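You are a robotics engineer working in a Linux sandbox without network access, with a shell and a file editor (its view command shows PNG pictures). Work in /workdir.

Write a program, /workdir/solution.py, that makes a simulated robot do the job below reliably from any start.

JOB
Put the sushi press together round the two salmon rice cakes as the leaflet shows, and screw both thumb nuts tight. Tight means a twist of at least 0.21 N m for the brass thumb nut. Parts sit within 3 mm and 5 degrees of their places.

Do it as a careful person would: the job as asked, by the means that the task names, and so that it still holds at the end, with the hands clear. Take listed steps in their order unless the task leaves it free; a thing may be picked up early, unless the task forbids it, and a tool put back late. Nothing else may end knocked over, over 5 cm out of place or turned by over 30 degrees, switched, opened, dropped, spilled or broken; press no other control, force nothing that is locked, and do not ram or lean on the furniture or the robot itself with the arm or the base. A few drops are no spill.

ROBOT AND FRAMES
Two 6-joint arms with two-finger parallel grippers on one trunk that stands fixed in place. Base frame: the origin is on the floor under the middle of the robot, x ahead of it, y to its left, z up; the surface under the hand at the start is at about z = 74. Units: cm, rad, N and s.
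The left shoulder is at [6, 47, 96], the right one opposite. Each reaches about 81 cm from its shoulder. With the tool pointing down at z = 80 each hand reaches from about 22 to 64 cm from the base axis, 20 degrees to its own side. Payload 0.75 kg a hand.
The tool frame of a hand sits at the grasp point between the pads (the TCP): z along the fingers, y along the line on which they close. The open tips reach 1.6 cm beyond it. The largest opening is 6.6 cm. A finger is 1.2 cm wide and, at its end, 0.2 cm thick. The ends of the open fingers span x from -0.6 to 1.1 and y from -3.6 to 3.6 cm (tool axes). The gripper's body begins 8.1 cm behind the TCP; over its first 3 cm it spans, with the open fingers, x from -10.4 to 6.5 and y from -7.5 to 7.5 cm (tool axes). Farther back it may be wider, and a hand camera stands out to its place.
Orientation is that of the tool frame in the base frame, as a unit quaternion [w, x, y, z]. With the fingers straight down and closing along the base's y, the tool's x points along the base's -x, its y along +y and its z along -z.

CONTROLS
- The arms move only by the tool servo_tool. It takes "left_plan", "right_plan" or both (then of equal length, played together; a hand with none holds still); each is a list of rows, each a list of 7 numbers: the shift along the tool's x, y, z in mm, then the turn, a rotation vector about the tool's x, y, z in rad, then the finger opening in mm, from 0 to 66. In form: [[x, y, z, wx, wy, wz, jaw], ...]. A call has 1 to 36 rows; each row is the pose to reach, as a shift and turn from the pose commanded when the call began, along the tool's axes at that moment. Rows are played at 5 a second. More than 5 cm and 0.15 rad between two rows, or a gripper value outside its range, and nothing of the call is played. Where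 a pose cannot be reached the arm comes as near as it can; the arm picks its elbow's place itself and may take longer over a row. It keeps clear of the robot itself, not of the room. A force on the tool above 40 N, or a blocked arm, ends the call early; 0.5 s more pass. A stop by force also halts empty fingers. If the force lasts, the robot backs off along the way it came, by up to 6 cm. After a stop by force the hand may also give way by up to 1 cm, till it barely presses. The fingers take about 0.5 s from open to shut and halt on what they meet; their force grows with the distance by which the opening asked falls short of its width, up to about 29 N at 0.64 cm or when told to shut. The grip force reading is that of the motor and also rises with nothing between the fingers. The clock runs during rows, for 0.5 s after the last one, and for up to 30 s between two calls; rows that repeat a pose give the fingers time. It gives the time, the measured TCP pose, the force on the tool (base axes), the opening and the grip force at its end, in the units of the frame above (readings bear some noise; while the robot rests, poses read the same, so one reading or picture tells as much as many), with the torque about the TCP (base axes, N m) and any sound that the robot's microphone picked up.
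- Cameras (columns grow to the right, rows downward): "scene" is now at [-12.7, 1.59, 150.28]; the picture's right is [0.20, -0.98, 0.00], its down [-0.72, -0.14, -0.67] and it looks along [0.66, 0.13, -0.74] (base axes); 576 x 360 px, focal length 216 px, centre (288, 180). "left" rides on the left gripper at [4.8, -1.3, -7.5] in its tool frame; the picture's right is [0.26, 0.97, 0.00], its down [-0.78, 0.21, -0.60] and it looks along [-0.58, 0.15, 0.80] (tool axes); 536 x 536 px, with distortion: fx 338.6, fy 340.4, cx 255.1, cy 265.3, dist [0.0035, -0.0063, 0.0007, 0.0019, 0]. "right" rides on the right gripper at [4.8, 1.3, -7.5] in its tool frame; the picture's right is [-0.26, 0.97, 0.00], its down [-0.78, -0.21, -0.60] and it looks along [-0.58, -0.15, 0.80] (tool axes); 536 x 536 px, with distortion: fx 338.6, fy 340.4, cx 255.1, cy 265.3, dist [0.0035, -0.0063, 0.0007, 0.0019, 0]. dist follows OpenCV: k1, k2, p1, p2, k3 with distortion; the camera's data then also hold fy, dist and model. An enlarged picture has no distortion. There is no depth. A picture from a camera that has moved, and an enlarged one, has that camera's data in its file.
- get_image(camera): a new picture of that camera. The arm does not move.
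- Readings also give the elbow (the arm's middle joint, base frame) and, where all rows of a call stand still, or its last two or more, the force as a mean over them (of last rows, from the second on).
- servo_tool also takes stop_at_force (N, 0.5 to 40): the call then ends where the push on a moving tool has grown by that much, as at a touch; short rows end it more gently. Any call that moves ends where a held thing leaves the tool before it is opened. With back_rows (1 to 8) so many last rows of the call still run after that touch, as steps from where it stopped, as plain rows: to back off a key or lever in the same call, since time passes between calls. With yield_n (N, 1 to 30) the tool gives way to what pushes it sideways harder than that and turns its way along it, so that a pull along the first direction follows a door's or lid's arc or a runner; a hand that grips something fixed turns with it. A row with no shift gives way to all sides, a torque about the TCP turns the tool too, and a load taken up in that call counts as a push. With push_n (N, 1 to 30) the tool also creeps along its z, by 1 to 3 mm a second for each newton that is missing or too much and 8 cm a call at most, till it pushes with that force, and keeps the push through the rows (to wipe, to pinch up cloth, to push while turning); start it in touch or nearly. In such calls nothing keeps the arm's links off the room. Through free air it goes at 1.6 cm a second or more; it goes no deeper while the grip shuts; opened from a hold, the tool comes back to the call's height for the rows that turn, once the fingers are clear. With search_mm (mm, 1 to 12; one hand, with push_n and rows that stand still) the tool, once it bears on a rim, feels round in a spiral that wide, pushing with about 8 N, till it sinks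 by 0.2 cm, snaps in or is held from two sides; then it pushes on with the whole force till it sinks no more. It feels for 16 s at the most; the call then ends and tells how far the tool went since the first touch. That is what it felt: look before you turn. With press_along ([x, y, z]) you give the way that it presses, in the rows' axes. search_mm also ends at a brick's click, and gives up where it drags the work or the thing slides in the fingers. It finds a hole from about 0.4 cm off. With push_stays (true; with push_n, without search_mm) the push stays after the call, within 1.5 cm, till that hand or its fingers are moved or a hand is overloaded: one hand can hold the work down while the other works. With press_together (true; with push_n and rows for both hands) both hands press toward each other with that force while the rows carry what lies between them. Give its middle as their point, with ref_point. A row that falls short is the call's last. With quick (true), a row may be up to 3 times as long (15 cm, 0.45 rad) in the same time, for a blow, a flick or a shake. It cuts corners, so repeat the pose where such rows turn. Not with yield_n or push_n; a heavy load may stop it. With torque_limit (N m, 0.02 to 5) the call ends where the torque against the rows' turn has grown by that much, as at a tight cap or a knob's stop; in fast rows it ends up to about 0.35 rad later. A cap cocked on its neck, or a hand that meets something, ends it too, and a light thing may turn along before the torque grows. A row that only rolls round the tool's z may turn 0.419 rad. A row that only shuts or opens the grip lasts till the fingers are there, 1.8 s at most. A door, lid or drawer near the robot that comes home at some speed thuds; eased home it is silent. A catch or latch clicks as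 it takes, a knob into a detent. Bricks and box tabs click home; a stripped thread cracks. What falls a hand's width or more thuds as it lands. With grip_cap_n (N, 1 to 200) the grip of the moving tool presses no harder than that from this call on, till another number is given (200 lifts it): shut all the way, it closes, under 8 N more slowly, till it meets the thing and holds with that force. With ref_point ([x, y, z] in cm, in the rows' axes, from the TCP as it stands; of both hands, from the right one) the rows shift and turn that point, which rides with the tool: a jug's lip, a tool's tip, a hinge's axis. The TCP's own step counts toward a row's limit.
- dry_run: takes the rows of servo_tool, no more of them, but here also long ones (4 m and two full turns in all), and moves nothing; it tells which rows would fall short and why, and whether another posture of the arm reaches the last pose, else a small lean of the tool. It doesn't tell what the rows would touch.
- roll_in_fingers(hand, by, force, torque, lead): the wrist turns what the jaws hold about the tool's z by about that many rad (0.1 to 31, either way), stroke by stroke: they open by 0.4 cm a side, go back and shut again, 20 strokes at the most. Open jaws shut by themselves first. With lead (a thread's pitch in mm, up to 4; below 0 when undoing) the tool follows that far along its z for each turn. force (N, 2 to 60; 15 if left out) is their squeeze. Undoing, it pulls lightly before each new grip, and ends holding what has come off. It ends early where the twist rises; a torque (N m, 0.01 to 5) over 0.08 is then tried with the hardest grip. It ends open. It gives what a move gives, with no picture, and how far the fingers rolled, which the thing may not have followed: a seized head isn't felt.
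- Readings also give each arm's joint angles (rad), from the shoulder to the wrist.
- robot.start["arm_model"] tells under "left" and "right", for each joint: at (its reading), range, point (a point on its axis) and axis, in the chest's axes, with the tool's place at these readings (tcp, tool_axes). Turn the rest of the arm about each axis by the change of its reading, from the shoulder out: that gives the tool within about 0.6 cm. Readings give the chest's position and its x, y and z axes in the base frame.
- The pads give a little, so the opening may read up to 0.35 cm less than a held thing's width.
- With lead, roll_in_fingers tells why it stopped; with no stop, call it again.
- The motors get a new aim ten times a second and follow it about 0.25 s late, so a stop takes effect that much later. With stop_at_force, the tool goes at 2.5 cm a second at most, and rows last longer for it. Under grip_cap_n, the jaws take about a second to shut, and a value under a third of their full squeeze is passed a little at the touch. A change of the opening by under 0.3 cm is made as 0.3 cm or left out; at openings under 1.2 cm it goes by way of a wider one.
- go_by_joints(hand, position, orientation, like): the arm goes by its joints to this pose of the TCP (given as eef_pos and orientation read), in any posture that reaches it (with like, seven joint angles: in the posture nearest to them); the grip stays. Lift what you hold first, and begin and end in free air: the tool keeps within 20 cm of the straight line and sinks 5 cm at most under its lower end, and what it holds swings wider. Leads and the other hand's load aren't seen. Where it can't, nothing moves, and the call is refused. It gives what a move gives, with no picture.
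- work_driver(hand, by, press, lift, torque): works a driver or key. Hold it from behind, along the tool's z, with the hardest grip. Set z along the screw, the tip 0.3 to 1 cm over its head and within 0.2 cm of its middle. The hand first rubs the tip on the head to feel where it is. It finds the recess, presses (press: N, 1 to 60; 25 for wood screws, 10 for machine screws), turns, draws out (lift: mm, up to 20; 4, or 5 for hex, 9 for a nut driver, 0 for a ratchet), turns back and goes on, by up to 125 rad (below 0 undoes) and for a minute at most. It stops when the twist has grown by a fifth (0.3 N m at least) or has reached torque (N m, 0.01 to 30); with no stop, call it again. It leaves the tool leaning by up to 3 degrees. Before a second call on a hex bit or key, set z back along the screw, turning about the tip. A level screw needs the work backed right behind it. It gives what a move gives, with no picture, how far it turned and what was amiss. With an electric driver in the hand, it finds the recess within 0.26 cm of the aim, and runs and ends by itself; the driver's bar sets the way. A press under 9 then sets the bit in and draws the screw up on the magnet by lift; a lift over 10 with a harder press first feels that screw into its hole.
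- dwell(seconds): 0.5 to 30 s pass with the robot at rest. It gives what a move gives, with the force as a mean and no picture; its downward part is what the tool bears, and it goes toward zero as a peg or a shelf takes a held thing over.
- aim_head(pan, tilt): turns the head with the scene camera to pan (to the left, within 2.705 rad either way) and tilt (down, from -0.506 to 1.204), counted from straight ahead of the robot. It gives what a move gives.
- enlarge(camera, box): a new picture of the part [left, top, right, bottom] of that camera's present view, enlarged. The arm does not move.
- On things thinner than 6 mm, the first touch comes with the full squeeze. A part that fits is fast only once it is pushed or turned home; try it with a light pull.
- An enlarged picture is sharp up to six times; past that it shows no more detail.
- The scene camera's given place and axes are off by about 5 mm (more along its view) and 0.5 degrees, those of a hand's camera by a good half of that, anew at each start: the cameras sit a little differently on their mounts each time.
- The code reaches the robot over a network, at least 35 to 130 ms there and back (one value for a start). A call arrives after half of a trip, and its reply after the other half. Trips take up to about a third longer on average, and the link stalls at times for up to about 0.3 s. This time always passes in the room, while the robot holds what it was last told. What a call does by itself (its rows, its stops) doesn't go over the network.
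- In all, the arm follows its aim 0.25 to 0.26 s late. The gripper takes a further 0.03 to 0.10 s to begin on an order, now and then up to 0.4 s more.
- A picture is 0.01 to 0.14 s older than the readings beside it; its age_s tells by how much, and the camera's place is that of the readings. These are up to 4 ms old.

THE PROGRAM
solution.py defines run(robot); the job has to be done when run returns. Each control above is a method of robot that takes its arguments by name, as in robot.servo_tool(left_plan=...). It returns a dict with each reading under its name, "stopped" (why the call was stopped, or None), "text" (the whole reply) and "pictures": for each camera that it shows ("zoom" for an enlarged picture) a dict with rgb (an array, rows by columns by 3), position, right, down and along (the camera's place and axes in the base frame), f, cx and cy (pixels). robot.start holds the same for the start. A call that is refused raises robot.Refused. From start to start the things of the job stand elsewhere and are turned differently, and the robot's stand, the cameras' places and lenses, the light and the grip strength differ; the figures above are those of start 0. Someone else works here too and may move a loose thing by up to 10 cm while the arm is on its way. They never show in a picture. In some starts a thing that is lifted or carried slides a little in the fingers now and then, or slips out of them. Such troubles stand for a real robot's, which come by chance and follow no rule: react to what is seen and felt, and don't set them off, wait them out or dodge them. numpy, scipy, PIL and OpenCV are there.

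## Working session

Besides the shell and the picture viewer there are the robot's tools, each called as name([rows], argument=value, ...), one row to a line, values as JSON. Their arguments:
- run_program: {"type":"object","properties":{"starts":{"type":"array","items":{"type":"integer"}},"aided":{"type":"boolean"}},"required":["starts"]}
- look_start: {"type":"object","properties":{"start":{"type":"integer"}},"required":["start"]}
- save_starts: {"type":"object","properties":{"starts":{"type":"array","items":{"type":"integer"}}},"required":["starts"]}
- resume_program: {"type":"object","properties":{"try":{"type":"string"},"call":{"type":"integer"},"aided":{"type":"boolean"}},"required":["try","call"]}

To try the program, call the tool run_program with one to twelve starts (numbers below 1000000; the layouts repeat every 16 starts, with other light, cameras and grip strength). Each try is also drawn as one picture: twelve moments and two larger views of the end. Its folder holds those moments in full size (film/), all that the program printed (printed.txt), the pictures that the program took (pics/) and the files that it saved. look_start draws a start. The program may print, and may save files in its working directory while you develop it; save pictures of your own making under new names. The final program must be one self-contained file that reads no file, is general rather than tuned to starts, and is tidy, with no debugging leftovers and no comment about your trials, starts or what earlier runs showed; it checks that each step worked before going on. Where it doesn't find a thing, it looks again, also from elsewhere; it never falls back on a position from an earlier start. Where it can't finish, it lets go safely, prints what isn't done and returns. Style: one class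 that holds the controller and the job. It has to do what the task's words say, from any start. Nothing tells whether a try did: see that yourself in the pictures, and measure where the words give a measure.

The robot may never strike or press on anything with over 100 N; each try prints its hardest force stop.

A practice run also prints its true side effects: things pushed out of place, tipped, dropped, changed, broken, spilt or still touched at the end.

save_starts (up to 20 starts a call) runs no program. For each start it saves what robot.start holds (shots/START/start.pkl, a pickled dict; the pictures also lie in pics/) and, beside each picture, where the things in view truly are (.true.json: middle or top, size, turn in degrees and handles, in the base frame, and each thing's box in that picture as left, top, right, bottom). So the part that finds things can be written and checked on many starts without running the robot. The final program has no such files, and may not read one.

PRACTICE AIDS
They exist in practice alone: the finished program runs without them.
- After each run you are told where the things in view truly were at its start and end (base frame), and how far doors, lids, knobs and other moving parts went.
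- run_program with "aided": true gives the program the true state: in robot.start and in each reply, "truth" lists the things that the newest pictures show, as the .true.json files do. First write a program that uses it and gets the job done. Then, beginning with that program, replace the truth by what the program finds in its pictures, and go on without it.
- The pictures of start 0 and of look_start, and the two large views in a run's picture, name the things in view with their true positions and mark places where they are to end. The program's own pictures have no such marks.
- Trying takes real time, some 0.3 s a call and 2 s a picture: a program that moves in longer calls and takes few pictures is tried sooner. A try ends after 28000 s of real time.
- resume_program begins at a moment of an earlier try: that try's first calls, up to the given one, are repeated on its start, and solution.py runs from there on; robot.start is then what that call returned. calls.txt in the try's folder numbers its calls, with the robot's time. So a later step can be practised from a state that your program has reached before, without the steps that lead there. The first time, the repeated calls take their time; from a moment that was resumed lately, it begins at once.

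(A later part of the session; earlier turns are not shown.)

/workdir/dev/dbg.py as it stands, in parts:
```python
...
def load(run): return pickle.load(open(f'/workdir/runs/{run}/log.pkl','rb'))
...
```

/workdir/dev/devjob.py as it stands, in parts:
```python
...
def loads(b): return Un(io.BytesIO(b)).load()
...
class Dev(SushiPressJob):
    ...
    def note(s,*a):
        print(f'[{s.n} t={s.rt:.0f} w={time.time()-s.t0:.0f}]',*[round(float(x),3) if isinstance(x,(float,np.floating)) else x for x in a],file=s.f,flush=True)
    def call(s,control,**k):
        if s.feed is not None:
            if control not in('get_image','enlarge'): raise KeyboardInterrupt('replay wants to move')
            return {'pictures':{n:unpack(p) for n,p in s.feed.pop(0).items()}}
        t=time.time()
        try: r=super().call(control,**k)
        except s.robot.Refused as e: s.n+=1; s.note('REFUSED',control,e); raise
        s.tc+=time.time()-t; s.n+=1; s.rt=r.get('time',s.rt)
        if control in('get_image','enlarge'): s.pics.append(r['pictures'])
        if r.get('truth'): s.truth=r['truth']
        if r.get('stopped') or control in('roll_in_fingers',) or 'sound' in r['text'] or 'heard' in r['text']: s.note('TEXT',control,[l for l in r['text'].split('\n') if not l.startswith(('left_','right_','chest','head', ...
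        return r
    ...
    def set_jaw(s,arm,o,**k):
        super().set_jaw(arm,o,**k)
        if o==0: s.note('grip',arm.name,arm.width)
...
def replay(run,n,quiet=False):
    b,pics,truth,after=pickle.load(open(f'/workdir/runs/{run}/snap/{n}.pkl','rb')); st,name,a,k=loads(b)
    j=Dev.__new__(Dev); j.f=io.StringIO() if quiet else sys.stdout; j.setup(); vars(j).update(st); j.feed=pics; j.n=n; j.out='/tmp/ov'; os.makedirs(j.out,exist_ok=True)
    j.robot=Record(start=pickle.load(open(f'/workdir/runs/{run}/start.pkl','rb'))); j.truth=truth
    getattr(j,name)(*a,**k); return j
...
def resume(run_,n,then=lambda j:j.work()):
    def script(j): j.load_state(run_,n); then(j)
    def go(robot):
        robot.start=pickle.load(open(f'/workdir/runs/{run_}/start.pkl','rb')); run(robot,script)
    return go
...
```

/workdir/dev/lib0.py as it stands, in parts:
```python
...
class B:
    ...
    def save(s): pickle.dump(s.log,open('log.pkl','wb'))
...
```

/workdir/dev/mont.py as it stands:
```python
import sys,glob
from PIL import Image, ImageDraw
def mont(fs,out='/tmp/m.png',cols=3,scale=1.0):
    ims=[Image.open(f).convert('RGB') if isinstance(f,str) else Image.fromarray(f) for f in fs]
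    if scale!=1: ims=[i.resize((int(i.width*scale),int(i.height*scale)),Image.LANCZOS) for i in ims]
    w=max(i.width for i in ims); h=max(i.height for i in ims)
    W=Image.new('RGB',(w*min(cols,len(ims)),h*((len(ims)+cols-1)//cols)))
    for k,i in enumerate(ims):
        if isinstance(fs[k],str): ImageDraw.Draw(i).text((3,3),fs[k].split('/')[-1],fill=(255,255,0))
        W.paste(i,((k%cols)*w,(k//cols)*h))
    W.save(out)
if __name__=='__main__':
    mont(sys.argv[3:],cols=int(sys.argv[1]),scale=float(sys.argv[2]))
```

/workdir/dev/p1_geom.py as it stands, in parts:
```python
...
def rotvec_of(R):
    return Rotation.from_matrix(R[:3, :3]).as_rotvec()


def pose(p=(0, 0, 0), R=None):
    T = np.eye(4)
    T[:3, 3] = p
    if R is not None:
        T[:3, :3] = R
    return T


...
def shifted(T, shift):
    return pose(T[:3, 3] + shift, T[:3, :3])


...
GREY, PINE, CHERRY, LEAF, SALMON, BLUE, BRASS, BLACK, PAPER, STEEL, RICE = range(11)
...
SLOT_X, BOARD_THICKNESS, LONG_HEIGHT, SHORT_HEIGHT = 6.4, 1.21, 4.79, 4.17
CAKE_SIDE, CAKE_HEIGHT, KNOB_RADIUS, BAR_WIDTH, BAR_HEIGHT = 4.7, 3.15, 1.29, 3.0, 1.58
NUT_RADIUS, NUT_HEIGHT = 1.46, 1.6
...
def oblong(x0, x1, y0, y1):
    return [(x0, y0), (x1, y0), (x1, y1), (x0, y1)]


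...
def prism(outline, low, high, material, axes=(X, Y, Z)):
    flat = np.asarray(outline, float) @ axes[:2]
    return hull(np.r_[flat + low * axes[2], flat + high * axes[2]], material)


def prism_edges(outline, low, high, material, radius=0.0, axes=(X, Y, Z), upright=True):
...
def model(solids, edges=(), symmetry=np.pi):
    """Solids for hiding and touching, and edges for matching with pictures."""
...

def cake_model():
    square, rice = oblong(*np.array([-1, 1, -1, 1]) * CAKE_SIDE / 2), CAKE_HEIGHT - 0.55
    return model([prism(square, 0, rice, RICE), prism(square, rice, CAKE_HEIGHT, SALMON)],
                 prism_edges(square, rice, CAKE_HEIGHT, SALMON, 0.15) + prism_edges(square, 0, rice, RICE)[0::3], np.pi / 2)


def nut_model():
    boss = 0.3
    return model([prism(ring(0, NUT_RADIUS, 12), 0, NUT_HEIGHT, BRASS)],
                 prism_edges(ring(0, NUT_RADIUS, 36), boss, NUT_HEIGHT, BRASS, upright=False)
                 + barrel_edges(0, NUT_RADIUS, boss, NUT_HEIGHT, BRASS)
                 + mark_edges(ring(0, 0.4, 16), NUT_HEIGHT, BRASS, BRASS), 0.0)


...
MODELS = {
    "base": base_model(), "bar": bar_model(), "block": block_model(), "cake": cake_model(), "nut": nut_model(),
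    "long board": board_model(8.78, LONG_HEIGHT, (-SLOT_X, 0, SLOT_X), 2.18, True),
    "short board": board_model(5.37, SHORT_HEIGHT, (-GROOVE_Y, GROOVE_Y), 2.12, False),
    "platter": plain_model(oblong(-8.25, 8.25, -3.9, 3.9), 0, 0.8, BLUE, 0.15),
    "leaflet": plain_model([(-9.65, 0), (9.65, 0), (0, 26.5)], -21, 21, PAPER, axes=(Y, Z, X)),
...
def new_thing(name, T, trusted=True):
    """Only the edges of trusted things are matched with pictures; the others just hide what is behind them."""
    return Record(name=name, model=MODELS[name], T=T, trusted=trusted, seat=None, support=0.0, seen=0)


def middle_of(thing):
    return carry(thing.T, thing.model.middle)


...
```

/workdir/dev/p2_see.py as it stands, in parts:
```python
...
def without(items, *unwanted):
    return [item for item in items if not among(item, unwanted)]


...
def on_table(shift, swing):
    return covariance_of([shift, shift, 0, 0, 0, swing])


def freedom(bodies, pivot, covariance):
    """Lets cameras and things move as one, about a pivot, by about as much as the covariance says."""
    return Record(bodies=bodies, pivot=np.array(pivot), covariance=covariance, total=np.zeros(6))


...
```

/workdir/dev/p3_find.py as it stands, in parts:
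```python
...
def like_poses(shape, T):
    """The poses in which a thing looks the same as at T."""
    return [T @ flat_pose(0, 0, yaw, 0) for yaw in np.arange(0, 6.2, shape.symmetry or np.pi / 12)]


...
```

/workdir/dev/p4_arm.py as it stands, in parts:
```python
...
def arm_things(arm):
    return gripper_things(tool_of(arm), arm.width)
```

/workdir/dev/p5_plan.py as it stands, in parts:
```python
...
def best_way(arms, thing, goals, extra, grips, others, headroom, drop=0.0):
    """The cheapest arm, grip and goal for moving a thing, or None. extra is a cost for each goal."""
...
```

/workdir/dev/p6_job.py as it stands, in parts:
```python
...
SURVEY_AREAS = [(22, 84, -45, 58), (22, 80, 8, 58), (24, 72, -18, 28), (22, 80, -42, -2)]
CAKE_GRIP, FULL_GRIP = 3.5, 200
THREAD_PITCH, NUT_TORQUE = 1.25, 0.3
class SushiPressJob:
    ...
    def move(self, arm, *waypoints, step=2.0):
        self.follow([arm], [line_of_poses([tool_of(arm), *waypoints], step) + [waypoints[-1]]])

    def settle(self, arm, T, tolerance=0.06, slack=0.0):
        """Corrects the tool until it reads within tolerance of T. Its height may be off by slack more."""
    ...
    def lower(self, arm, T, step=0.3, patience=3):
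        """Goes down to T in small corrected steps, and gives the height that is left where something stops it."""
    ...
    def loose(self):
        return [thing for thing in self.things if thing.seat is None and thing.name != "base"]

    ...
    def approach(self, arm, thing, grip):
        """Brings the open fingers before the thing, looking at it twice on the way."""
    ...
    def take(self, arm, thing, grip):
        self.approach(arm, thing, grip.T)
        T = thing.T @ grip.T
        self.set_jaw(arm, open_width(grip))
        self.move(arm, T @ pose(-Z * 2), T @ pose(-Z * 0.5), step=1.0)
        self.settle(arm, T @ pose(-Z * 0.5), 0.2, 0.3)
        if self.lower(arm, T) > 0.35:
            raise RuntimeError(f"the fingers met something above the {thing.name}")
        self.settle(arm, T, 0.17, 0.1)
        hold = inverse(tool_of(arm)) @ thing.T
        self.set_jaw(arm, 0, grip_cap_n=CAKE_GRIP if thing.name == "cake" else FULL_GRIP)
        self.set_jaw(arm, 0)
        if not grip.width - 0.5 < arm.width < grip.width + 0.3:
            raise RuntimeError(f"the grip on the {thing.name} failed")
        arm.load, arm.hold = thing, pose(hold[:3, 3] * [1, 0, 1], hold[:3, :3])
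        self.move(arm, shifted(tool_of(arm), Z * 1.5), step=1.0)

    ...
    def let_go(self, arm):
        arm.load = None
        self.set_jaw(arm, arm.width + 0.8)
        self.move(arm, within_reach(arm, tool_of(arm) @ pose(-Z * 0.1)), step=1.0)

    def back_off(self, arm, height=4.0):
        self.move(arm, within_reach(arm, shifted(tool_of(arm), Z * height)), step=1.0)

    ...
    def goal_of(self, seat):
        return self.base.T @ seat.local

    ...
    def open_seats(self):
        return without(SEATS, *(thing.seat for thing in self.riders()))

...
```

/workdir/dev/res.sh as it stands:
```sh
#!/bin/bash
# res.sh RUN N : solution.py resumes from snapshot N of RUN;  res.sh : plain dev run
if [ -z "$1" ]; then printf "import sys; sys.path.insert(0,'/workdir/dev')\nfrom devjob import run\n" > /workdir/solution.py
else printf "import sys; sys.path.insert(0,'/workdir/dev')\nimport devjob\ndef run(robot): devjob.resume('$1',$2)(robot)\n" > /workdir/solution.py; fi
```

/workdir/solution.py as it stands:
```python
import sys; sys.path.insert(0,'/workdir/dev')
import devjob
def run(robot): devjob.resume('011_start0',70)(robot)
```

```bash
cd /workdir/runs/013_start0; cut -c1-200 notes.txt | grep -v '^  \|^    ' | sed 's/ t=[0-9]* w=[0-9]*//' | sed -n '12,150p'; head -3 calls.txt; tail -2 calls.txt
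```

```text
[82]    mv l 1 want [ 0.07 -0.04 -0.09] err [ 0.1  -0.03  0.03] [-0.1  0.1 -0.2] F [-5.  1.  2.]
[83] grip left 1.07
[84] grip left 1.07
[85]    mv l 3 want [0.  0.  1.5] err [-0.13  0.02 -0.31] [ 0.1  0.6 -0. ] F [ 1. -1. -3.]
[87]    mv l 39 want [-22.63 -31.07   3.57] err [-0.13  0.03 -0.1 ] [ 0.1  0.2 -0.4] F [ 0. -1.  1.]
[88]    mv r 31 want [12.54 39.15 -4.93] err [-0.08 -0.07 -0.06] [-0.4  0.1  0.4] F [0. 0. 2.]
[91] look l hand [-0.43  0.09  0.03] [-0.3  0.2 -0.2] part [ 0.01 -0.12 -0.53] [ 0.3  0.2 -0.1] 0.91 314 obs [-0.08 -0.04  0.31] [0.2 0.5 0.8] 
[91] >> line_up left long board 1.2
[92]    mv l 2 want [ 0.55 -0.08 -0.91] err [ 0.01  0.16 -0.11] [0.5 0.2 0.1] F [-2.  4.  0.]
[93]    mv l 1 want [-0.01 -0.16  0.  ] err [ 0.13 -0.12  0.01] [-0.4 -0.2 -0. ] F [ 1. -3. -1.]
[94]    mv l 1 want [-0.13  0.12  0.  ] err [-0.05  0.24 -0.25] [ 0.4  0.  -0. ] F [ 2. -2. -2.]
[95]    mv l 1 want [ 0.05 -0.24  0.  ] err [-0.03  0.22 -0.05] [ 0.3  0.1 -0. ] F [-3.  5.  1.]
[96]    mv l 1 want [ 0.03 -0.22  0.  ] err [ 0.08 -0.1  -0.05] [-0.  -0.1 -0.1] F [-2.  5.  1.]
[97]    mv l 1 want [-0.08  0.1   0.05] err [-0.08  0.08 -0.36] [ 0.1  0.1 -0.1] F [ 4. -6. -2.]
[98]    mv l 1 want [ 0.08 -0.08  0.36] err [-0.08  0.09 -0.26] [0.3 0.2 0.5] F [ 1. -1. -2.]
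[101] look l hand [ 0.02  0.02 -0.01] [-0.1  0.  -0. ] part [ 0.01 -0.01 -0.01] [ 0.2 -0.1  0. ] 0.94 309 obs [-0.01  0.01 -0.  ] [-0.1 -0.   0. ] 
[102]    mv l 1 want [ 0.06 -0.08  0.28] err [-0.04  0.    0.01] [ 0.   0.  -0.1] F [ 2. -3. -3.]
[105] look l hand [-0.01  0.01 -0.  ] [-0.1  0.   0.1] part [-0.01  0.   -0.  ] [0.1 0.1 0.1] 0.98 297 obs [-0.01  0.01  0.  ] [-0. -0. -0.] 
[105] >> lower left 
[106]    mv l 1 want [ 0.04 -0.02 -0.3 ] err [0.03 0.03 0.02] [ 0.1 -0.1 -0.2] F [-0.  1.  2.]
[107]    mv l 1 want [-0.03 -0.03 -0.3 ] err [0.02 0.06 0.01] [ 0.2  0.  -0.3] F [1. 0. 3.]
[108]    mv l 1 want [-0.02 -0.06 -0.3 ] err [ 0.02 -0.04  0.01] [-0.2 -0.   0.1] F [ 0. -1.  1.]
[109]    mv l 1 want [-0.02  0.04 -0.14] err [ 0.03 -0.02  0.08] [-0.1 -0.1  0.1] F [1. 0. 7.]
[110]    mv l 1 want [-0.03  0.02 -0.08] err [ 0.02 -0.02  0.09] [-0.1 -0.1  0.1] F [-2.  3.  4.]
[111]    mv l 1 want [-0.02  0.02 -0.09] err [ 0.02 -0.02  0.09] [-0.1 -0.1  0.1] F [-2.  5.  4.]
[112]    mv l 1 want [-0.02  0.02 -0.09] err [ 0.04 -0.04  0.09] [ 0.2  0.  -0.1] F [-2.  5.  5.]
[115] look l hand [-0.02 -0.02 -0.  ] [-0.  0. -0.] part [ 0.    0.   -0.01] [ 0.1  0.3 -0. ] 0.94 183 obs [-0.01  0.03 -0.  ] [ 0.  -0.1 -0. ] 
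[115] left 0.085
[117]    mv l 2 want [0.  0.  0.1] err [-0.07  0.11 -0.08] [0.2 0.2 0. ] F [-0. -0. -3.]
[118]    mv l 5 want [0. 0. 4.] err [-0.03  0.17 -0.32] [ 0.3  0.  -0.1] F [ 1. -1. -3.]
[122] look l hand [ 0.    0.02 -0.01] [-0.1 -0.2  0.1] part [ 0.02 -0.02  0.08] [ 0.2  0.4 -0.2] 0.98 233 obs [-0.04 -0.01 -0.01] [-0.1 -0.   0.1] pl0.7
[122] seated [ 0.   -0.01  0.08  0.    0.01 -0.  ] 0.983
[123]    mv l 34 want [-2.52 50.14 18.99] err [-0.11 -0.1   0.12] [-0.1 -0.1  0.2] F [3. 1. 2.]
[125]    mv r 31 want [-12.3  -38.89   4.94] err [ 0.02 -0.    0.22] [ 0.1 -0.5  0.1] F [ 3. -1.  3.]
[130] scan 15  []
[130] way long board ('left', np.float64(0.8123351634108669), np.float64(1.5217224251948532e-32))
[130] >> fit_part  long board
[130] >> take left long board 
[131]    mv l 28 want [ 14.34 -22.12 -16.2 ] err [ 0.06 -0.03 -0.02] [ 0.1 -0.2 -0.1] F [1. 0. 3.]
[132] look l hand [ 0.16  0.02 -0.04] [0.4 0.2 0.1] 
[133]    mv l 4 want [ 0.44  1.37 -4.94] err [ 0.03  0.1  -0.05] [ 0.1  0.1 -0.1] F [1. 0. 1.]
[134] look l hand [ 0.01 -0.01  0.07] [-0.1 -0.  -0. ] 
[136]    mv l 5 want [ 0.02 -0.13 -3.48] err [0.04 0.03 0.02] [-0.  -0.2  0.1] F [ 1. -0.  1.]
[136] >> lower left 
[137]    mv l 1 want [-0.04 -0.03 -0.3 ] err [-0.1   0.05 -0.03] [0.2 0.2 0. ] F [-1.  0.  2.]
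[138]    mv l 1 want [ 0.1  -0.05 -0.19] err [-0.08  0.04 -0.06] [0.1 0.2 0. ] F [-3.  2.  3.]
[139] grip left 1.07
[140] grip left 1.07
[141]    mv l 3 want [0.  0.  1.5] err [-0.02  0.05 -0.2 ] [ 0.2  0.5 -0.4] F [ 0. -0. -4.]
[143]    mv l 46 want [ -5.85 -29.51   3.45] err [-0.02  0.05 -0.09] [ 0.1 -0.1 -0.2] F [-0. -1.  1.]
[144]    mv r 28 want [15.   37.01 -4.87] err [ 0.01  0.01 -0.11] [-0.3  0.   0.2] F [1. 0. 1.]
[147] look l hand [-0.08 -0.1  -0.  ] [-0.1 -0.4  0. ] part [ 0.   -0.03 -0.02] [-0.2  0.2 -0. ] 0.95 315 obs [-0.06  0.11 -0.16] [ 0.1 -0.1 -0.2] pl0.7
[147] >> line_up left long board 1.2
[148]    mv l 2 want [ 0.14 -0.03 -1.24] err [-0.02  0.02 -0.13] [ 0.2 -0.   0.2] F [-3.  5. -1.]
[151] look l hand [ 0.01  0.03 -0.07] [-0.2  0.2 -0.1] part [0.   0.   0.04] [ 0.3 -0.3  0.1] 0.97 296 obs [-0.05  0.03 -0.01] [ 0.  0. -0.] 
[151] >> lower left 
[152]    mv l 1 want [ 0.01 -0.05 -0.3 ] err [0.   0.04 0.02] [-0.   0.1  0.2] F [ 0. -1.  1.]
[153]    mv l 1 want [-0.   -0.04 -0.3 ] err [0.   0.07 0.  ] [0.1 0.1 0. ] F [-1.  0.  2.]
[154]    mv l 1 want [-0.   -0.07 -0.3 ] err [ 0.07 -0.02 -0.  ] [-0.2 -0.  -0.1] F [ 1. -1.  2.]
[155]    mv l 1 want [-0.07  0.02 -0.3 ] err [0.06 0.01 0.03] [-0.3 -0.3 -0.2] F [ 1. -1.  3.]
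[158] look l hand [-0.02 -0.02 -0.01] [-0.1  0.1 -0. ] part [-0.01  0.    0.04] [ 0.3 -0.1  0.1] 0.96 172 obs [-0.02  0.    0.01] [ 0. -0. -0.] 
[158] left 0.079
[160]    mv l 2 want [-0.   0.   0.1] err [-0.03  0.11 -0.07] [0.3 0.2 0. ] F [ 0.  0. -2.]
[161]    mv l 5 want [0. 0. 4.] err [-0.06  0.12 -0.51] [0.4 0.4 0. ] F [ 0. -0. -3.]
[165] look l hand [-0.    0.02  0.  ] [ 0. -0.  0.] part [0.03 0.02 0.05] [ 0.1  0.2 -0.3] 0.97 248 obs [-0.   -0.04  0.  ] [-0. -0.  0.] 
[165] seated [ 0.02  0.02  0.05  0.    0.   -0.  ] 0.968
[166]    mv l 33 want [-9.01 50.32 19.69] err [-0.04 -0.01  0.11] [ 0.1 -0.4  0. ] F [2. 0. 2.]
[168]    mv r 28 want [-14.64 -37.11   5.41] err [0.   0.01 0.2 ] [ 0.1 -0.6  0.3] F [ 2. -0. -0.]
[173] scan 15 ba0.84 []
[173] way cake ('right', np.float64(0.8026565768265307), np.float64(0.19753086419753088))
[173] >> fit_part  cake
[173] >> take right cake 
[174]    mv r 23 want [ 13.86  31.71 -16.04] err [-0.05  0.06 -0.05] [-0.   0.   0.2] F [1. 1. 1.]
[175] look r hand [ 0.05 -0.11  0.12] [-0.1  0.4 -0. ] 
[176]    mv r 4 want [ 2.11  1.29 -4.67] err [-0.05 -0.14 -0.07] [-0.1  0.4 -0.1] F [-4. -1.  1.]
[177] look r hand [ 0.   -0.01  0.02] [0.  0.1 0. ] 
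[179]    mv r 5 want [ 0.61  0.49 -3.39] err [-0.   -0.02 -0.02] [-0.   0.1 -0.1] F [-3. -3.  1.]
[179] >> lower right 
[180]    mv r 1 want [ 0.09  0.07 -0.3 ] err [-0.   -0.01 -0.07] [ 0.   0.1 -0.1] F [-4. -3.  2.]
[181]    mv r 1 want [ 0.    0.01 -0.1 ] err [ 0.07  0.08 -0.01] [ 0.  -0.   0.2] F [-1. -0.  2.]
[182] grip right 4.22
[183] grip right 4.22
[184]    mv r 3 want [0.  0.  1.5] err [-0.06 -0.08 -0.2 ] [-0.3  0.3 -0.1] F [ 2.  2. -4.]
[185]    mv r 23 want [-10.6   17.4    6.85] err [-0.24  0.08 -0.13] [-0.2  0.4  0.3] F [0. 0. 1.]
[186]    mv l 24 want [  7.11 -34.69  -1.49] err [-0.09  0.08 -0.17] [ 0.3 -0.1 -0.1] F [-0. -0.  2.]
[189] look r hand [ 0.17 -0.03 -0.16] [ 0.3 -0.7 -0.3] part [-0.18 -0.08  0.03] [-0.2 -3.1  0.1] 0.46 119 obs [ 0.13  0.15 -0.16] [-0.3 -0.1 -0.1] ca0.5 ca0.7 bl0.6
[189] >> line_up right cake 4.79
[190]    mv r 2 want [ 0.35  0.11 -1.31] err [-0.02 -0.15 -0.18] [-0.2 -0.1 -0.1] F [-3. -6. -0.]
[191]    mv r 1 want [0.02 0.15 0.  ] err [-0.05  0.   -0.04] [-0.   0.2 -0.1] F [-3. -5.  0.]
[192]    mv r 1 want [ 0.05 -0.    0.  ] err [ 0.03  0.01 -0.03] [-0.1  0.2 -0.1] F [-2. -3.  0.]
[195] look r hand [-0.03 -0.   -0.02] [ 0. -0.  0.] part [-0.   -0.02  0.01] [ 0. -0.  0.] 0.49 111 obs [-0.01 -0.    0.02] [ 0.1  0.1 -0.1] ca0.5
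[195] EXC Traceback (most recent call last):
RuntimeError: the cake is not in the fingers as it was

[195] end
1 2.1 s go_by_joints
2 4.1 s go_by_joints
3 5.2 s aim_head
194 274.0 s enlarge
195 274.1 s enlarge
```

```bash
cd /workdir/runs/013_start0; python3 ../../dev/mont.py 1 1 ov/0105_look.jpg ov/0195_look.jpg
```

```text
(no output)
```

View /tmp/m.png

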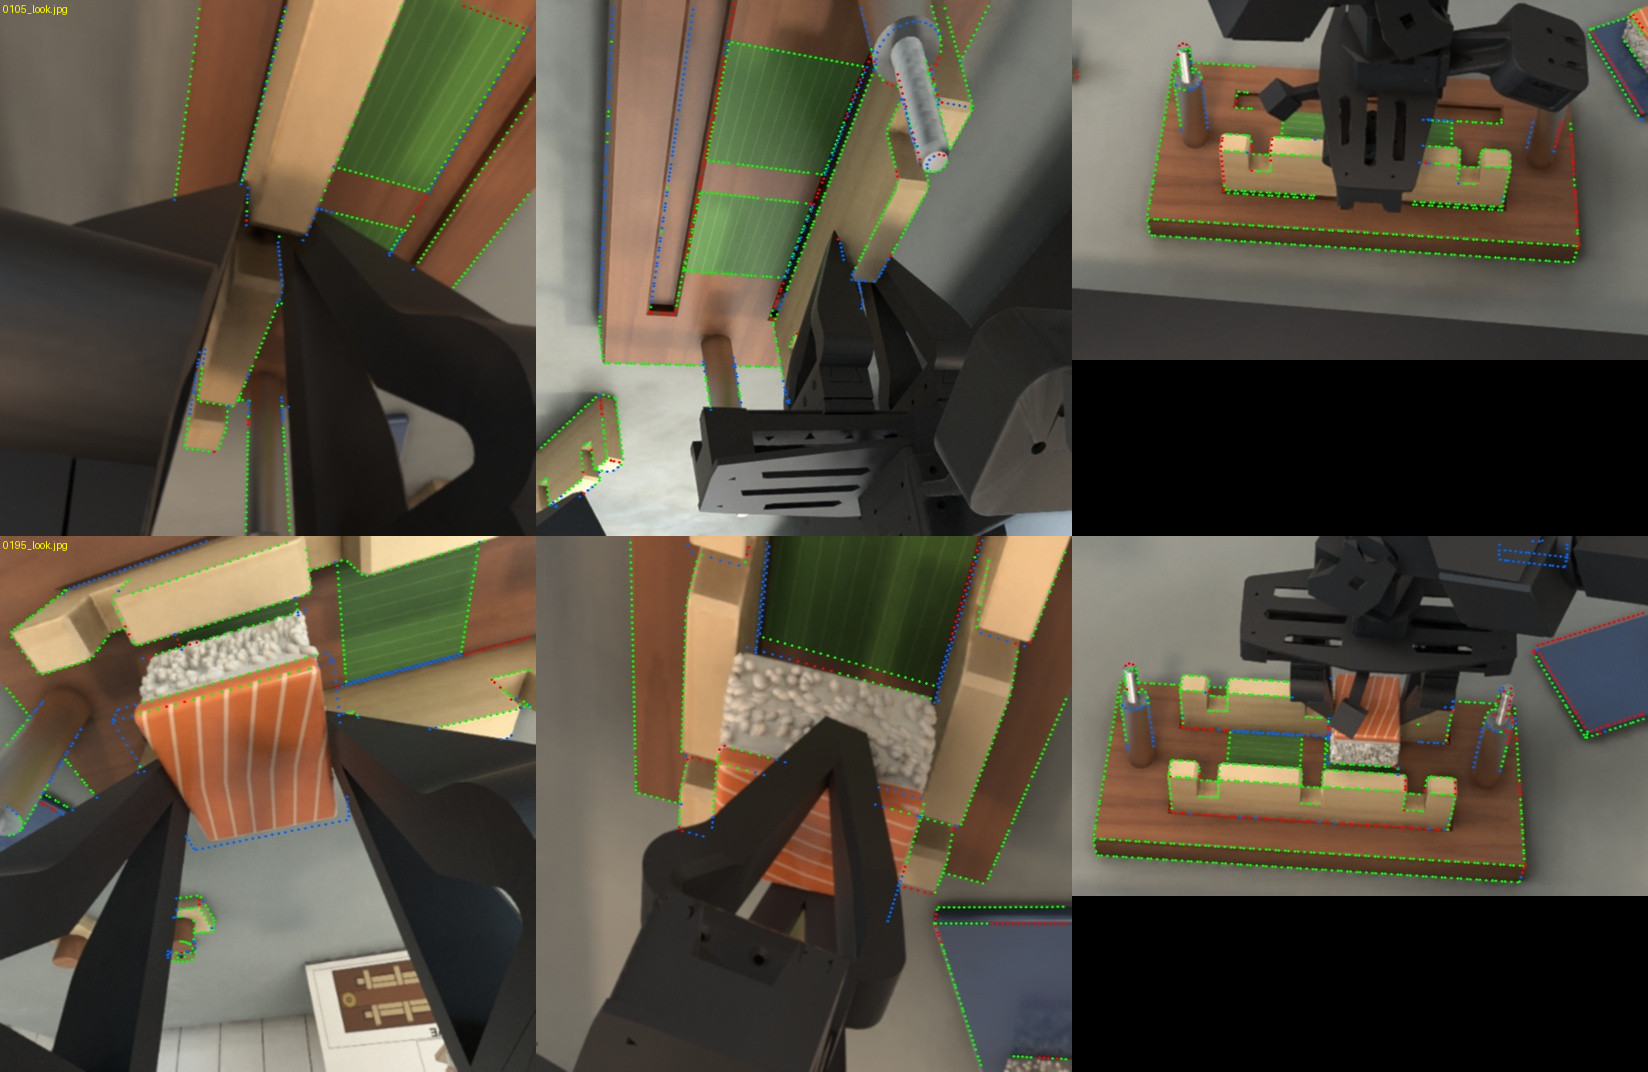

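```bash
cd /workdir/dev; export OMP_NUM_THREADS=1; python3 - <<'EOF'
from devjob import *
import json,glob
for f in glob.glob('/workdir/shots/[0-3]/pics/*scene.true.json'):
    d=json.load(open(f)); d=d if isinstance(d,list) else d['things']
    for t in d:
        if 'cake' in t['name']: print({k:v for k,v in t.items() if k!='box'})
for n in (189,195):
    j=Record(**loads(pickle.load(open(f'/workdir/runs/013_start0/snap/{n}.pkl','rb'))[3]))
    c=j.arms[1].load; b=[t for t in j.things if t.name=='base'][0]
    print(middle_of(c),np.degrees(rotvec_of(c.T)),b.T[:3,3],j.arms[1].hold[:3,3],np.degrees(rotvec_of(j.arms[1].hold)))
EOF
cd ../runs/013_start0; python3 ../../dev/mont.py 3 1 ov/0175_look.jpg ov/0177_look.jpg
```

```text
{'name': 'salmon rice cake', 'centre': [38.2, -19.2, 76.4], 'size': [4.7, 4.7, 3.2], 'yaw': -57.0, 'tilt': 0, 'foot_top_z': [74.8, 78.0]}
{'name': 'salmon rice cake', 'centre': [42.1, -26.2, 76.4], 'size': [4.7, 4.7, 3.2], 'yaw': -64.0, 'tilt': 0, 'foot_top_z': [74.8, 78.0]}
{'name': 'salmon rice cake', 'centre': [42.2, -16.6, 76.4], 'size': [4.7, 4.7, 3.2], 'yaw': -104.0, 'tilt': 0, 'foot_top_z': [74.8, 78.0]}
{'name': 'salmon rice cake', 'centre': [39.8, -24.2, 76.4], 'size': [4.7, 4.7, 3.2], 'yaw': -111.0, 'tilt': 0, 'foot_top_z': [74.8, 78.0]}
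{'name': 'salmon rice cake', 'centre': [42.7, -20.0, 76.4], 'size': [4.7, 4.7, 3.2], 'yaw': -61.0, 'tilt': 0, 'foot_top_z': [74.8, 78.0]}
{'name': 'salmon rice cake', 'centre': [46.1, -27.3, 76.4], 'size': [4.7, 4.7, 3.2], 'yaw': -68.0, 'tilt': 0, 'foot_top_z': [74.8, 78.0]}
{'name': 'salmon rice cake', 'centre': [41.2, -14.0, 76.4], 'size': [4.7, 4.7, 3.2], 'yaw': -84.0, 'tilt': 0, 'foot_top_z': [74.8, 78.0]}
{'name': 'salmon rice cake', 'centre': [41.5, -22.0, 76.4], 'size': [4.7, 4.7, 3.2], 'yaw': -91.0, 'tilt': 0, 'foot_top_z': [74.8, 78.0]}
[31.98 -1.36 84.1 ] [-0.27 -3.31  1.11] [32.19  1.95 74.  ] [ 0.88 -0.09  2.83] [   0.14 -171.61   -0.36]
[32.23 -1.26 82.56] [-0.05  0.13  0.89] [32.19  1.95 74.  ] [ 0.88 -0.11  2.82] [   0.12 -171.62   -0.32]
```

View /tmp/m.png

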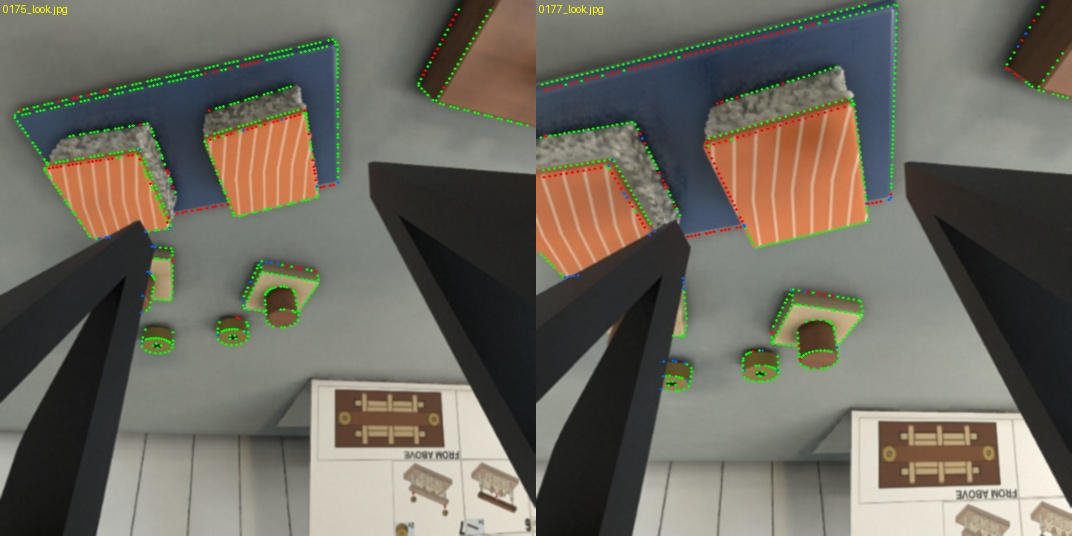

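```bash
cd /workdir/dev; cat > x_cake.py <<'EOF'
from devjob import *
import devjob
from PIL import Image
def script(j):
    j.verbose=False
    seat=j.open_seats()[0]; goals=like_poses(MODELS['cake'],j.goal_of(seat))
    way=min(filter(None,[best_way(j.arms,p,goals,np.zeros(4),GRIPS['cake'],without(j.things,p),7) for p in j.loose() if p.name=='cake']),key=lambda w:w.cost)
    a,c=way.arm,way.thing
    j.approach(a,c,way.grip.T); T=c.T@way.grip.T
    j.move(a,T@pose(-Z*2),T@pose(-Z*0.5),step=1.0); j.settle(a,T@pose(-Z*0.5),0.2,0.3); j.lower(a,T); j.settle(a,T,0.1,0.1)
    ims=[]
    def shot(tag):
        r=j.call('get_image',camera='right'); im=r['pictures']['right']['rgb'].copy()[40:360,100:460]; im=np.ascontiguousarray(im); cv2.putText(im,tag,(5,20),0,0.6,(255,255,0),2); ims.append(im)
    shot('open')
    for cap in (1,1.5,2,2.5,3.5,5):
        j.set_jaw(a,0,grip_cap_n=cap); w0=a.width; j.set_jaw(a,0); r=j.call('dwell',seconds=1); j.note('CAP',cap,w0,a.width,r['right_finger_force']); shot(f'cap {cap} w {a.width}')
        j.move(a,shifted(T,Z*2),step=1.0); shot('lifted'); j.lower(a,T,0.5)
        j.set_jaw(a,6.5); shot('released')
    j.back_off(a,6)
    Image.fromarray(np.vstack([np.hstack(ims[1+3*i:7+3*i]) for i in (0,2,4)])).save('cake.jpg')
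def run(robot): devjob.resume('013_start0',173,script)(robot)
EOF
echo "import sys; sys.path.insert(0,'/workdir/dev')
from x_cake import run" > ../solution.py
```

```text
(no output)
```

resume_program(try="013_start0", call=173)

```text
start 0: the program ran to its end; ended at 328 s after 83 calls; force stops 0; side effects: none; picture: runs/014_start0/film.png
truly, at the start (base frame, cm): sushi press base middle [56.8, 3.0, 80.3], turned -90.0 degrees; long slotted board middle [41.0, 29.4, 76.4], turned -117.0 degrees; salmon rice cake middle [42.7, -20.0, 76.4], turned -61.0 degrees; pressing block middle [55.6, -15.0, 75.8], turned -94.0 degrees; long slotted board middle [51.6, 31.5, 76.4], turned -92.0 degrees; salmon rice cake middle [46.1, -27.3, 76.4], turned -68.0 degrees; pressing block middle [55.6, -26.6, 75.8], turned -86.0 degrees; short slotted board middle [66.2, 41.6, 76.1], turned 10.0 degrees; short slotted board middle [60.9, 33.8, 76.1], turned 13.0 degrees; short slotted board middle [60.8, 28.1, 76.1], turned -3.0 degrees; clamp bar middle [42.5, 5.4, 74.8], turned -104.0 degrees; brass thumb nut middle [62.1, -17.7, 74.8], turned 89.0 degrees; brass thumb nut middle [64.9, -24.7, 74.8], turned 55.0 degrees; blue oblong platter middle [44.4, -23.7, 74.4], turned -65.0 degrees
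truly, at the end (base frame, cm): sushi press base middle [32.1, 0.6, 80.3], turned -89.0 degrees; long slotted board middle [35.3, 0.7, 78.2], turned 91.0 degrees; salmon rice cake middle [42.8, -20.0, 76.4], turned -61.0 degrees; pressing block middle [55.6, -15.0, 75.8], turned -94.0 degrees; long slotted board middle [28.9, 0.6, 78.2], turned -89.0 degrees; salmon rice cake middle [46.1, -27.3, 76.4], turned -68.0 degrees; pressing block middle [55.6, -26.6, 75.8], turned -86.0 degrees; short slotted board middle [66.2, 41.6, 76.1], turned 10.0 degrees; short slotted board middle [60.9, 33.8, 76.1], turned 13.0 degrees; short slotted board middle [60.8, 28.1, 76.1], turned -3.0 degrees; clamp bar middle [48.7, 50.7, 74.8], turned 0.0 degrees; brass thumb nut middle [62.1, -17.7, 74.8], turned 89.0 degrees; brass thumb nut middle [64.9, -24.7, 74.8], turned 55.0 degrees; blue oblong platter middle [44.4, -23.7, 74.4], turned -65.0 degrees
```

```bash
cd /workdir/runs/014_start0; grep -h 'CAP\|EXC\|TEXT' notes.txt; python3 ../../dev/mont.py 1 0.75 cake.jpg
```

```text
[186 t=261 w=7] CAP 1 4.14 4.07 3.1
[198 t=273 w=13] CAP 1.5 4.25 4.25 1.7
[210 t=284 w=19] CAP 2 4.25 4.25 2.3
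[221 t=295 w=25] CAP 2.5 4.14 4.11 3.0
[234 t=308 w=31] CAP 3.5 4.03 4.03 3.0
[246 t=320 w=37] CAP 5 4.03 4.03 3.6
```

View /tmp/m.png

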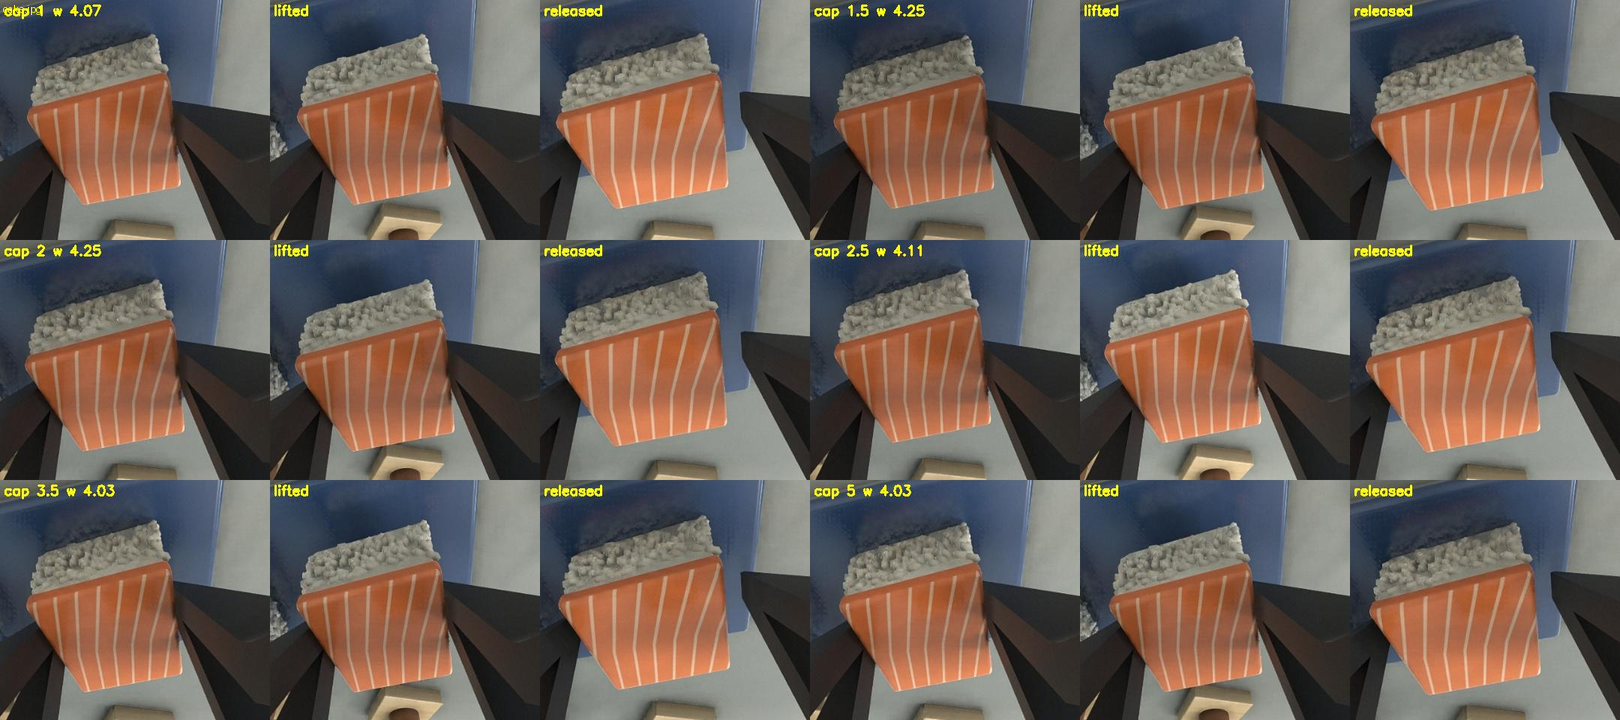

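```bash
cd /workdir/dev; export OMP_NUM_THREADS=1; cat > /tmp/cf.py <<'EOF'
import sys; sys.path.insert(0,'/workdir/dev')
from devjob import *
def cake(side,low,top,rad,rs,crease=True):
    sq=oblong(*np.array([-1,1,-1,1])*side/2); rq=oblong(*np.array([-1,1,-1,1])*rs/2)
    return model([prism(rq,0,low,RICE),prism(sq,low,top,SALMON)],prism_edges(sq,low,top,SALMON,rad)+prism_edges(rq,0,low,RICE)[0::3],np.pi/2)
data=[]
for n in (175,177):
    j=replay('013_start0',n,True); data.append((j.last_fit[0],j.things,arm_things(j.arms[1])))
j=replay('013_start0',173,True); data.append((j.last_fit[0][2:],j.things,[]))
def score(p,show=False):
    M=cake(*p); tot=0;n=0
    for views,things,hand in data:
        cs=[new_thing('cake',t.T) for t in things if t.name=='cake']
        for c in cs: c.model=M
        al=[t for t in things if t.name!='cake']+cs+hand
        m=p3_find.fit(views,cs,al,[freedom([c],middle_of(c),on_table(0.2,0.03)) for c in cs],(5,4))
        for e in m:
            k=e.inside==SALMON; k&=e.outside!=SALMON
            tot+=np.sum((e.weight[k]>0)/(1+(e.miss[k]/1.0)**2)); n+=k.sum()
    return tot/n
p=np.array([4.7,2.6,3.15,0.15,4.7]); best=score(p); print(best)
for st in (0.1,0.05,0.03):
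  for _ in range(2):
    for i in range(4):
        for sg in (1,-1):
            q=p.copy(); q[i]+=sg*st; s=score(q)
            if s>best: best,p=s,q
  print(p,best)
EOF
python3 /tmp/cf.py
```

```text
0.7216495103088708
[4.8  2.7  3.15 0.15 4.7 ] 0.7700915583274293
[4.8  2.65 3.1  0.15 4.7 ] 0.8170944870496436
[4.8  2.65 3.1  0.15 4.7 ] 0.8170944870496436
```

```bash
cd /workdir/dev; export OMP_NUM_THREADS=1; python3 - <<'EOF'
s=open('p1_geom.py').read()
a=s.index('def cake_model'); b=s.index('def nut_model')
s=s[:a]+'''def cake_model(squash=(0, 0)):
    x, y = (CAKE_SIDE - np.asarray(squash)) / 2
    rice, salmon, level = oblong(-x, x, -y, y), oblong(-x - 0.04, x + 0.04, -y - 0.04, y + 0.04), 2.65
    return model([prism(rice, 0, level, RICE), prism(salmon, level, CAKE_HEIGHT, SALMON)],
                 prism_edges(salmon, level, CAKE_HEIGHT, SALMON, 0.15) + prism_edges(rice, 0, level, RICE)[0::3], np.pi / 2)


'''+s[b:]
s=s.replace("4.7, 3.15, 1.29","4.7, 3.12, 1.29")
open('p1_geom.py','w').write(s)
s=open('p6_job.py').read()
s=s.replace("CAKE_GRIP, FULL_GRIP = 3.5, 200","CAKE_GRIP, FULL_GRIP = 2.5, 200")
s=s.replace('''        if not grip.width - 0.5 < arm.width < grip.width + 0.3:
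            raise RuntimeError(f"the grip on the {thing.name} failed")
''','''        if not -0.3 < grip.width - arm.width < (1.1 if thing.name == "cake" else 0.5):
            raise RuntimeError(f"the grip on the {thing.name} failed")
        if thing.name == "cake":
            thing.model = cake_model(np.abs(grip.T[:2, 1]) * (grip.width - arm.width))
''')
s=s.replace('''        arm.load = None
        self.set_jaw(arm, arm.width + 0.8)''','''        arm.load.model, arm.load = MODELS[arm.load.name], None
        self.set_jaw(arm, arm.width + 0.9)''')
open('p6_job.py','w').write(s)
s=open('devjob.py').read()
s=s.replace("        s.n=n\n","        s.n=n\n        for t in s.things: t.model=MODELS[t.name]\n")
open('devjob.py','w').write(s)
EOF
./res.sh 013_start0 173; cat > nt.sh <<'EOF'
#!/bin/bash
# nt.sh RUNDIRPREFIX [pattern]: notes without moves
cat /workdir/runs/$1*/notes.txt | grep -v "${2:-   mv\|>> lower\|>> take\|>> line_up\|^  }" | sed 's/ t=[0-9]* w=[0-9]*//; s/np.float64//g; s/  */ /g; s/\([0-9]\.[0-9][0-9]\)[0-9][0-9]*/\1/g' | cut -c1-190
EOF
chmod +x nt.sh
```

```text
(no output)
```

resume_program(try="013_start0", call=173)

```text
start 0: the program ran to its end; ended at 437 s after 185 calls; force stops 0; side effects: none; picture: runs/015_start0/film.png
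truly, at the start (base frame, cm): sushi press base middle [56.8, 3.0, 80.3], turned -90.0 degrees; long slotted board middle [41.0, 29.4, 76.4], turned -117.0 degrees; salmon rice cake middle [42.7, -20.0, 76.4], turned -61.0 degrees; pressing block middle [55.6, -15.0, 75.8], turned -94.0 degrees; long slotted board middle [51.6, 31.5, 76.4], turned -92.0 degrees; salmon rice cake middle [46.1, -27.3, 76.4], turned -68.0 degrees; pressing block middle [55.6, -26.6, 75.8], turned -86.0 degrees; short slotted board middle [66.2, 41.6, 76.1], turned 10.0 degrees; short slotted board middle [60.9, 33.8, 76.1], turned 13.0 degrees; short slotted board middle [60.8, 28.1, 76.1], turned -3.0 degrees; clamp bar middle [42.5, 5.4, 74.8], turned -104.0 degrees; brass thumb nut middle [62.1, -17.7, 74.8], turned 89.0 degrees; brass thumb nut middle [64.9, -24.7, 74.8], turned 55.0 degrees; blue oblong platter middle [44.4, -23.7, 74.4], turned -65.0 degrees
truly, at the end (base frame, cm): sushi press base middle [32.1, 0.7, 80.3], turned -89.0 degrees; long slotted board middle [35.4, 0.8, 78.2], turned 91.0 degrees; salmon rice cake middle [32.2, -2.4, 78.0], turned -89.0 degrees; pressing block middle [55.6, -15.0, 75.8], turned -94.0 degrees; long slotted board middle [27.1, 0.6, 77.0], turned -88.0 degrees; salmon rice cake middle [32.0, 3.9, 78.0], turned -90.0 degrees; pressing block middle [55.6, -26.6, 75.8], turned -86.0 degrees; short slotted board middle [66.2, 41.6, 76.1], turned 10.0 degrees; short slotted board middle [32.3, 0.7, 79.3], turned 1.0 degrees; short slotted board middle [60.8, 28.1, 76.1], turned -3.0 degrees; clamp bar middle [48.7, 50.7, 74.8], turned 0.0 degrees; brass thumb nut middle [62.1, -17.7, 74.8], turned 89.0 degrees; brass thumb nut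 middle [64.9, -24.7, 74.8], turned 55.0 degrees; blue oblong platter middle [44.4, -23.7, 74.4], turned -65.0 degrees
EXC RuntimeError('the short board did not go home')
```

```bash
cd /workdir/dev; ./nt.sh 015
```

```text
[177] scan 15 ba0.83 sh0.83 []
[177] way cake ('right', (0.82), (0.19))
[177] >> fit_part cake
[179] look r hand [ 0.05 -0.11 0.18] [-0.1 0.4 -0. ] 
[181] look r hand [-0. 0. -0.02] [-0. -0. 0.] 
[186] grip right 4.22
[187] grip right 4.22
[193] look r hand [ 0.19 -0.05 -0.19] [ 0.3 -0.6 -0.4] part [ 0.02 -0. 0.14] [0.5 0.3 0.5] 0.91 98 obs [ 0.22 0.22 -0.07] [-0.1 0.1 -0.2] 
[198] look r hand [-0.01 0.02 0.01] [ 0. -0. -0.] part [-0.01 -0.01 0.01] [ 0. 0.2 -0. ] 0.93 86 obs [-0.01 0. 0. ] [-0.1 -0. 0.1] bl0.6
[205] look r hand [ 0.02 -0.01 -0.03] [-0. 0. -0.] part [-0.01 -0. 0. ] [ 0. 0.2 -0. ] 0.87 87 obs [-0.03 -0.01 0. ] [ 0.1 0. -0.1] bl0.6
[218] look r hand [ 0.03 0.04 -0.02] [0. 0. 0.] part [ 0.01 -0.01 0.04] [0.1 0.1 0. ] 0.23 48 obs [ 0.02 -0.03 -0.02] [ 0. -0. -0.] ca0.2
[218] left 0.03
[225] look r hand [-0.02 -0.02 -0.03] [-0.1 0. -0.1] part [0.09 0.13 0. ] [-0.8 -0.5 -0.1] 0.75 128 obs [ 0.03 -0.04 -0. ] [-0. 0. 0.1] 
[225] seated [ 0.11 0.1 0. -0.01 -0.01 -0. ] 0.75
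[233] scan 15 ca0.79 []
[233] way cake ('right', (4.14), (0.19))
[233] >> fit_part cake
[235] look r hand [-0.13 -0.03 0.29] [0.2 0.3 0.2] 
[237] look r hand [ 0.02 -0.01 -0.03] [-0. 0. 0.1] 
[243] grip right 4.22
[244] grip right 4.22
[250] look r hand [ 0.18 0.05 -0.17] [-0.1 -0.1 -0.1] part [ 0.27 -0.03 -0.3 ] [ 2. -1.1 1.3] 0.64 111 obs [ 0.06 -0.1 -0.09] [-0.1 0.2 0. ] ca0.6
[255] look r hand [-0.02 -0. 0. ] [-0. -0. 0.] part [ 0.01 0. -0.01] [ 0.2 -0.1 -0.1] 0.61 102 obs [-0.02 -0. -0.01] [ 0. 0.1 -0.1] ca0.7 ca0.6
[262] look r hand [ 0.04 -0.01 -0. ] [ 0.1 -0.1 0.1] part [ 0.03 0. -0.02] [ 0. 0.9 -0. ] 0.56 96 obs [ 0.02 -0.01 0.04] [-0. -0. 0.1] ca0.7 ca0.6 lo0.4
[270] look r hand [ 0.02 -0.01 0. ] [ 0. -0. 0.] part [-0. 0. -0.] [0.1 0.1 0. ] 0.56 95 obs [-0.02 -0. 0.01] [ 0.1 0.1 -0. ] ca0.7 ca0.6 lo0.4
[281] look r hand [-0.03 0.02 -0.03] [ 0. 0. -0.] part [ 0.02 -0.01 0.03] [-0.1 -0.4 -0.1] 0.34 61 obs [ 0.02 -0.01 0.01] [-0. 0. -0.] ca0.4 ca0.3 lo0.0
[281] left -0.04
[288] look r hand [-0.06 0. 0. ] [-0.1 -0.2 -0. ] part [-0.06 0.01 0.05] [-0.6 -0.8 -0.2] 0.83 128 obs [ 0.02 -0. 0.03] [-0. 0. 0.] ba0.6 ca0.4 lo0.0
[288] seated [-0.04 -0.01 0.05 -0.01 -0.01 -0. ] 0.82
[296] scan 15 ba0.79 ca0.76 lo0.18 []
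[296] way short board ('left', (1.68), (0.04))
[296] >> fit_part short board
[298] look l hand [-0.15 0.09 0.25] [ 0.4 -0.2 0.2] le0.6 lo0.2
[300] look l hand [ 0. -0.07 -0.08] [ 0.1 -0.1 0. ] le0.6 lo0.2
[305] grip left 1.07
[306] grip left 1.07
[312] look l hand [-0.11 -0.06 -0.07] [ 0.2 -0. -0.1] part [ 0.14 -0. 0.17] [-0. 1. -0.6] 0.89 242 obs [ 0. -0.04 -0.18] [ 0.3 -0.1 0.3] le0.6 ba0.7 lo0.2
[322] look l hand [ 0.02 0.02 -0.01] [-0. 0. 0.] part [-0.02 0. 0.01] [-0. 0. 0.1] 0.7 222 obs [-0.01 -0.02 -0.01] [ 0.1 -0. -0.1] le0.6 ba0.7 ca0.7 lo0.2 sh0.7
[335] look l hand [ 0.03 -0.02 0.02] [ 0.1 -0. -0.1] part [-0.02 0. -0. ] [ 0.1 -0.1 0.1] 0.64 174 obs [-0.01 0. -0. ] [ 0.1 -0. -0.1] le0.6 ba0.7 ca0.5 lo0.2 sh0.6
[351] look l hand [-0.02 0.01 -0.04] [ 0.1 0.1 -0. ] part [-0.04 0. 0.03] [-0.3 5.6 -0.1] 0.54 112 obs [-0.06 0.01 -0.07] [-0. 0. 0.] le0.6 ba0.6 ca0.5 lo0.1 sh0.5
[351] left 0.19
[358] look l hand [-0. -0.01 0.03] [-0.1 0. 0.1] part [0.21 0.21 0.72] [ 3.8 5.1 -0.6] 0.61 168 obs [-0.05 0.01 -0.07] [ 0.1 -0. -0.1] le0.6 ba0.6 ca0.5 lo0.4 lo0.1 sh0.6
[358] seated [ 0.03 0.34 0.73 0.07 0.09 -0.01] 0.61
[358] EXC Traceback (most recent call last):
RuntimeError: the short board did not go home

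[358] end
```

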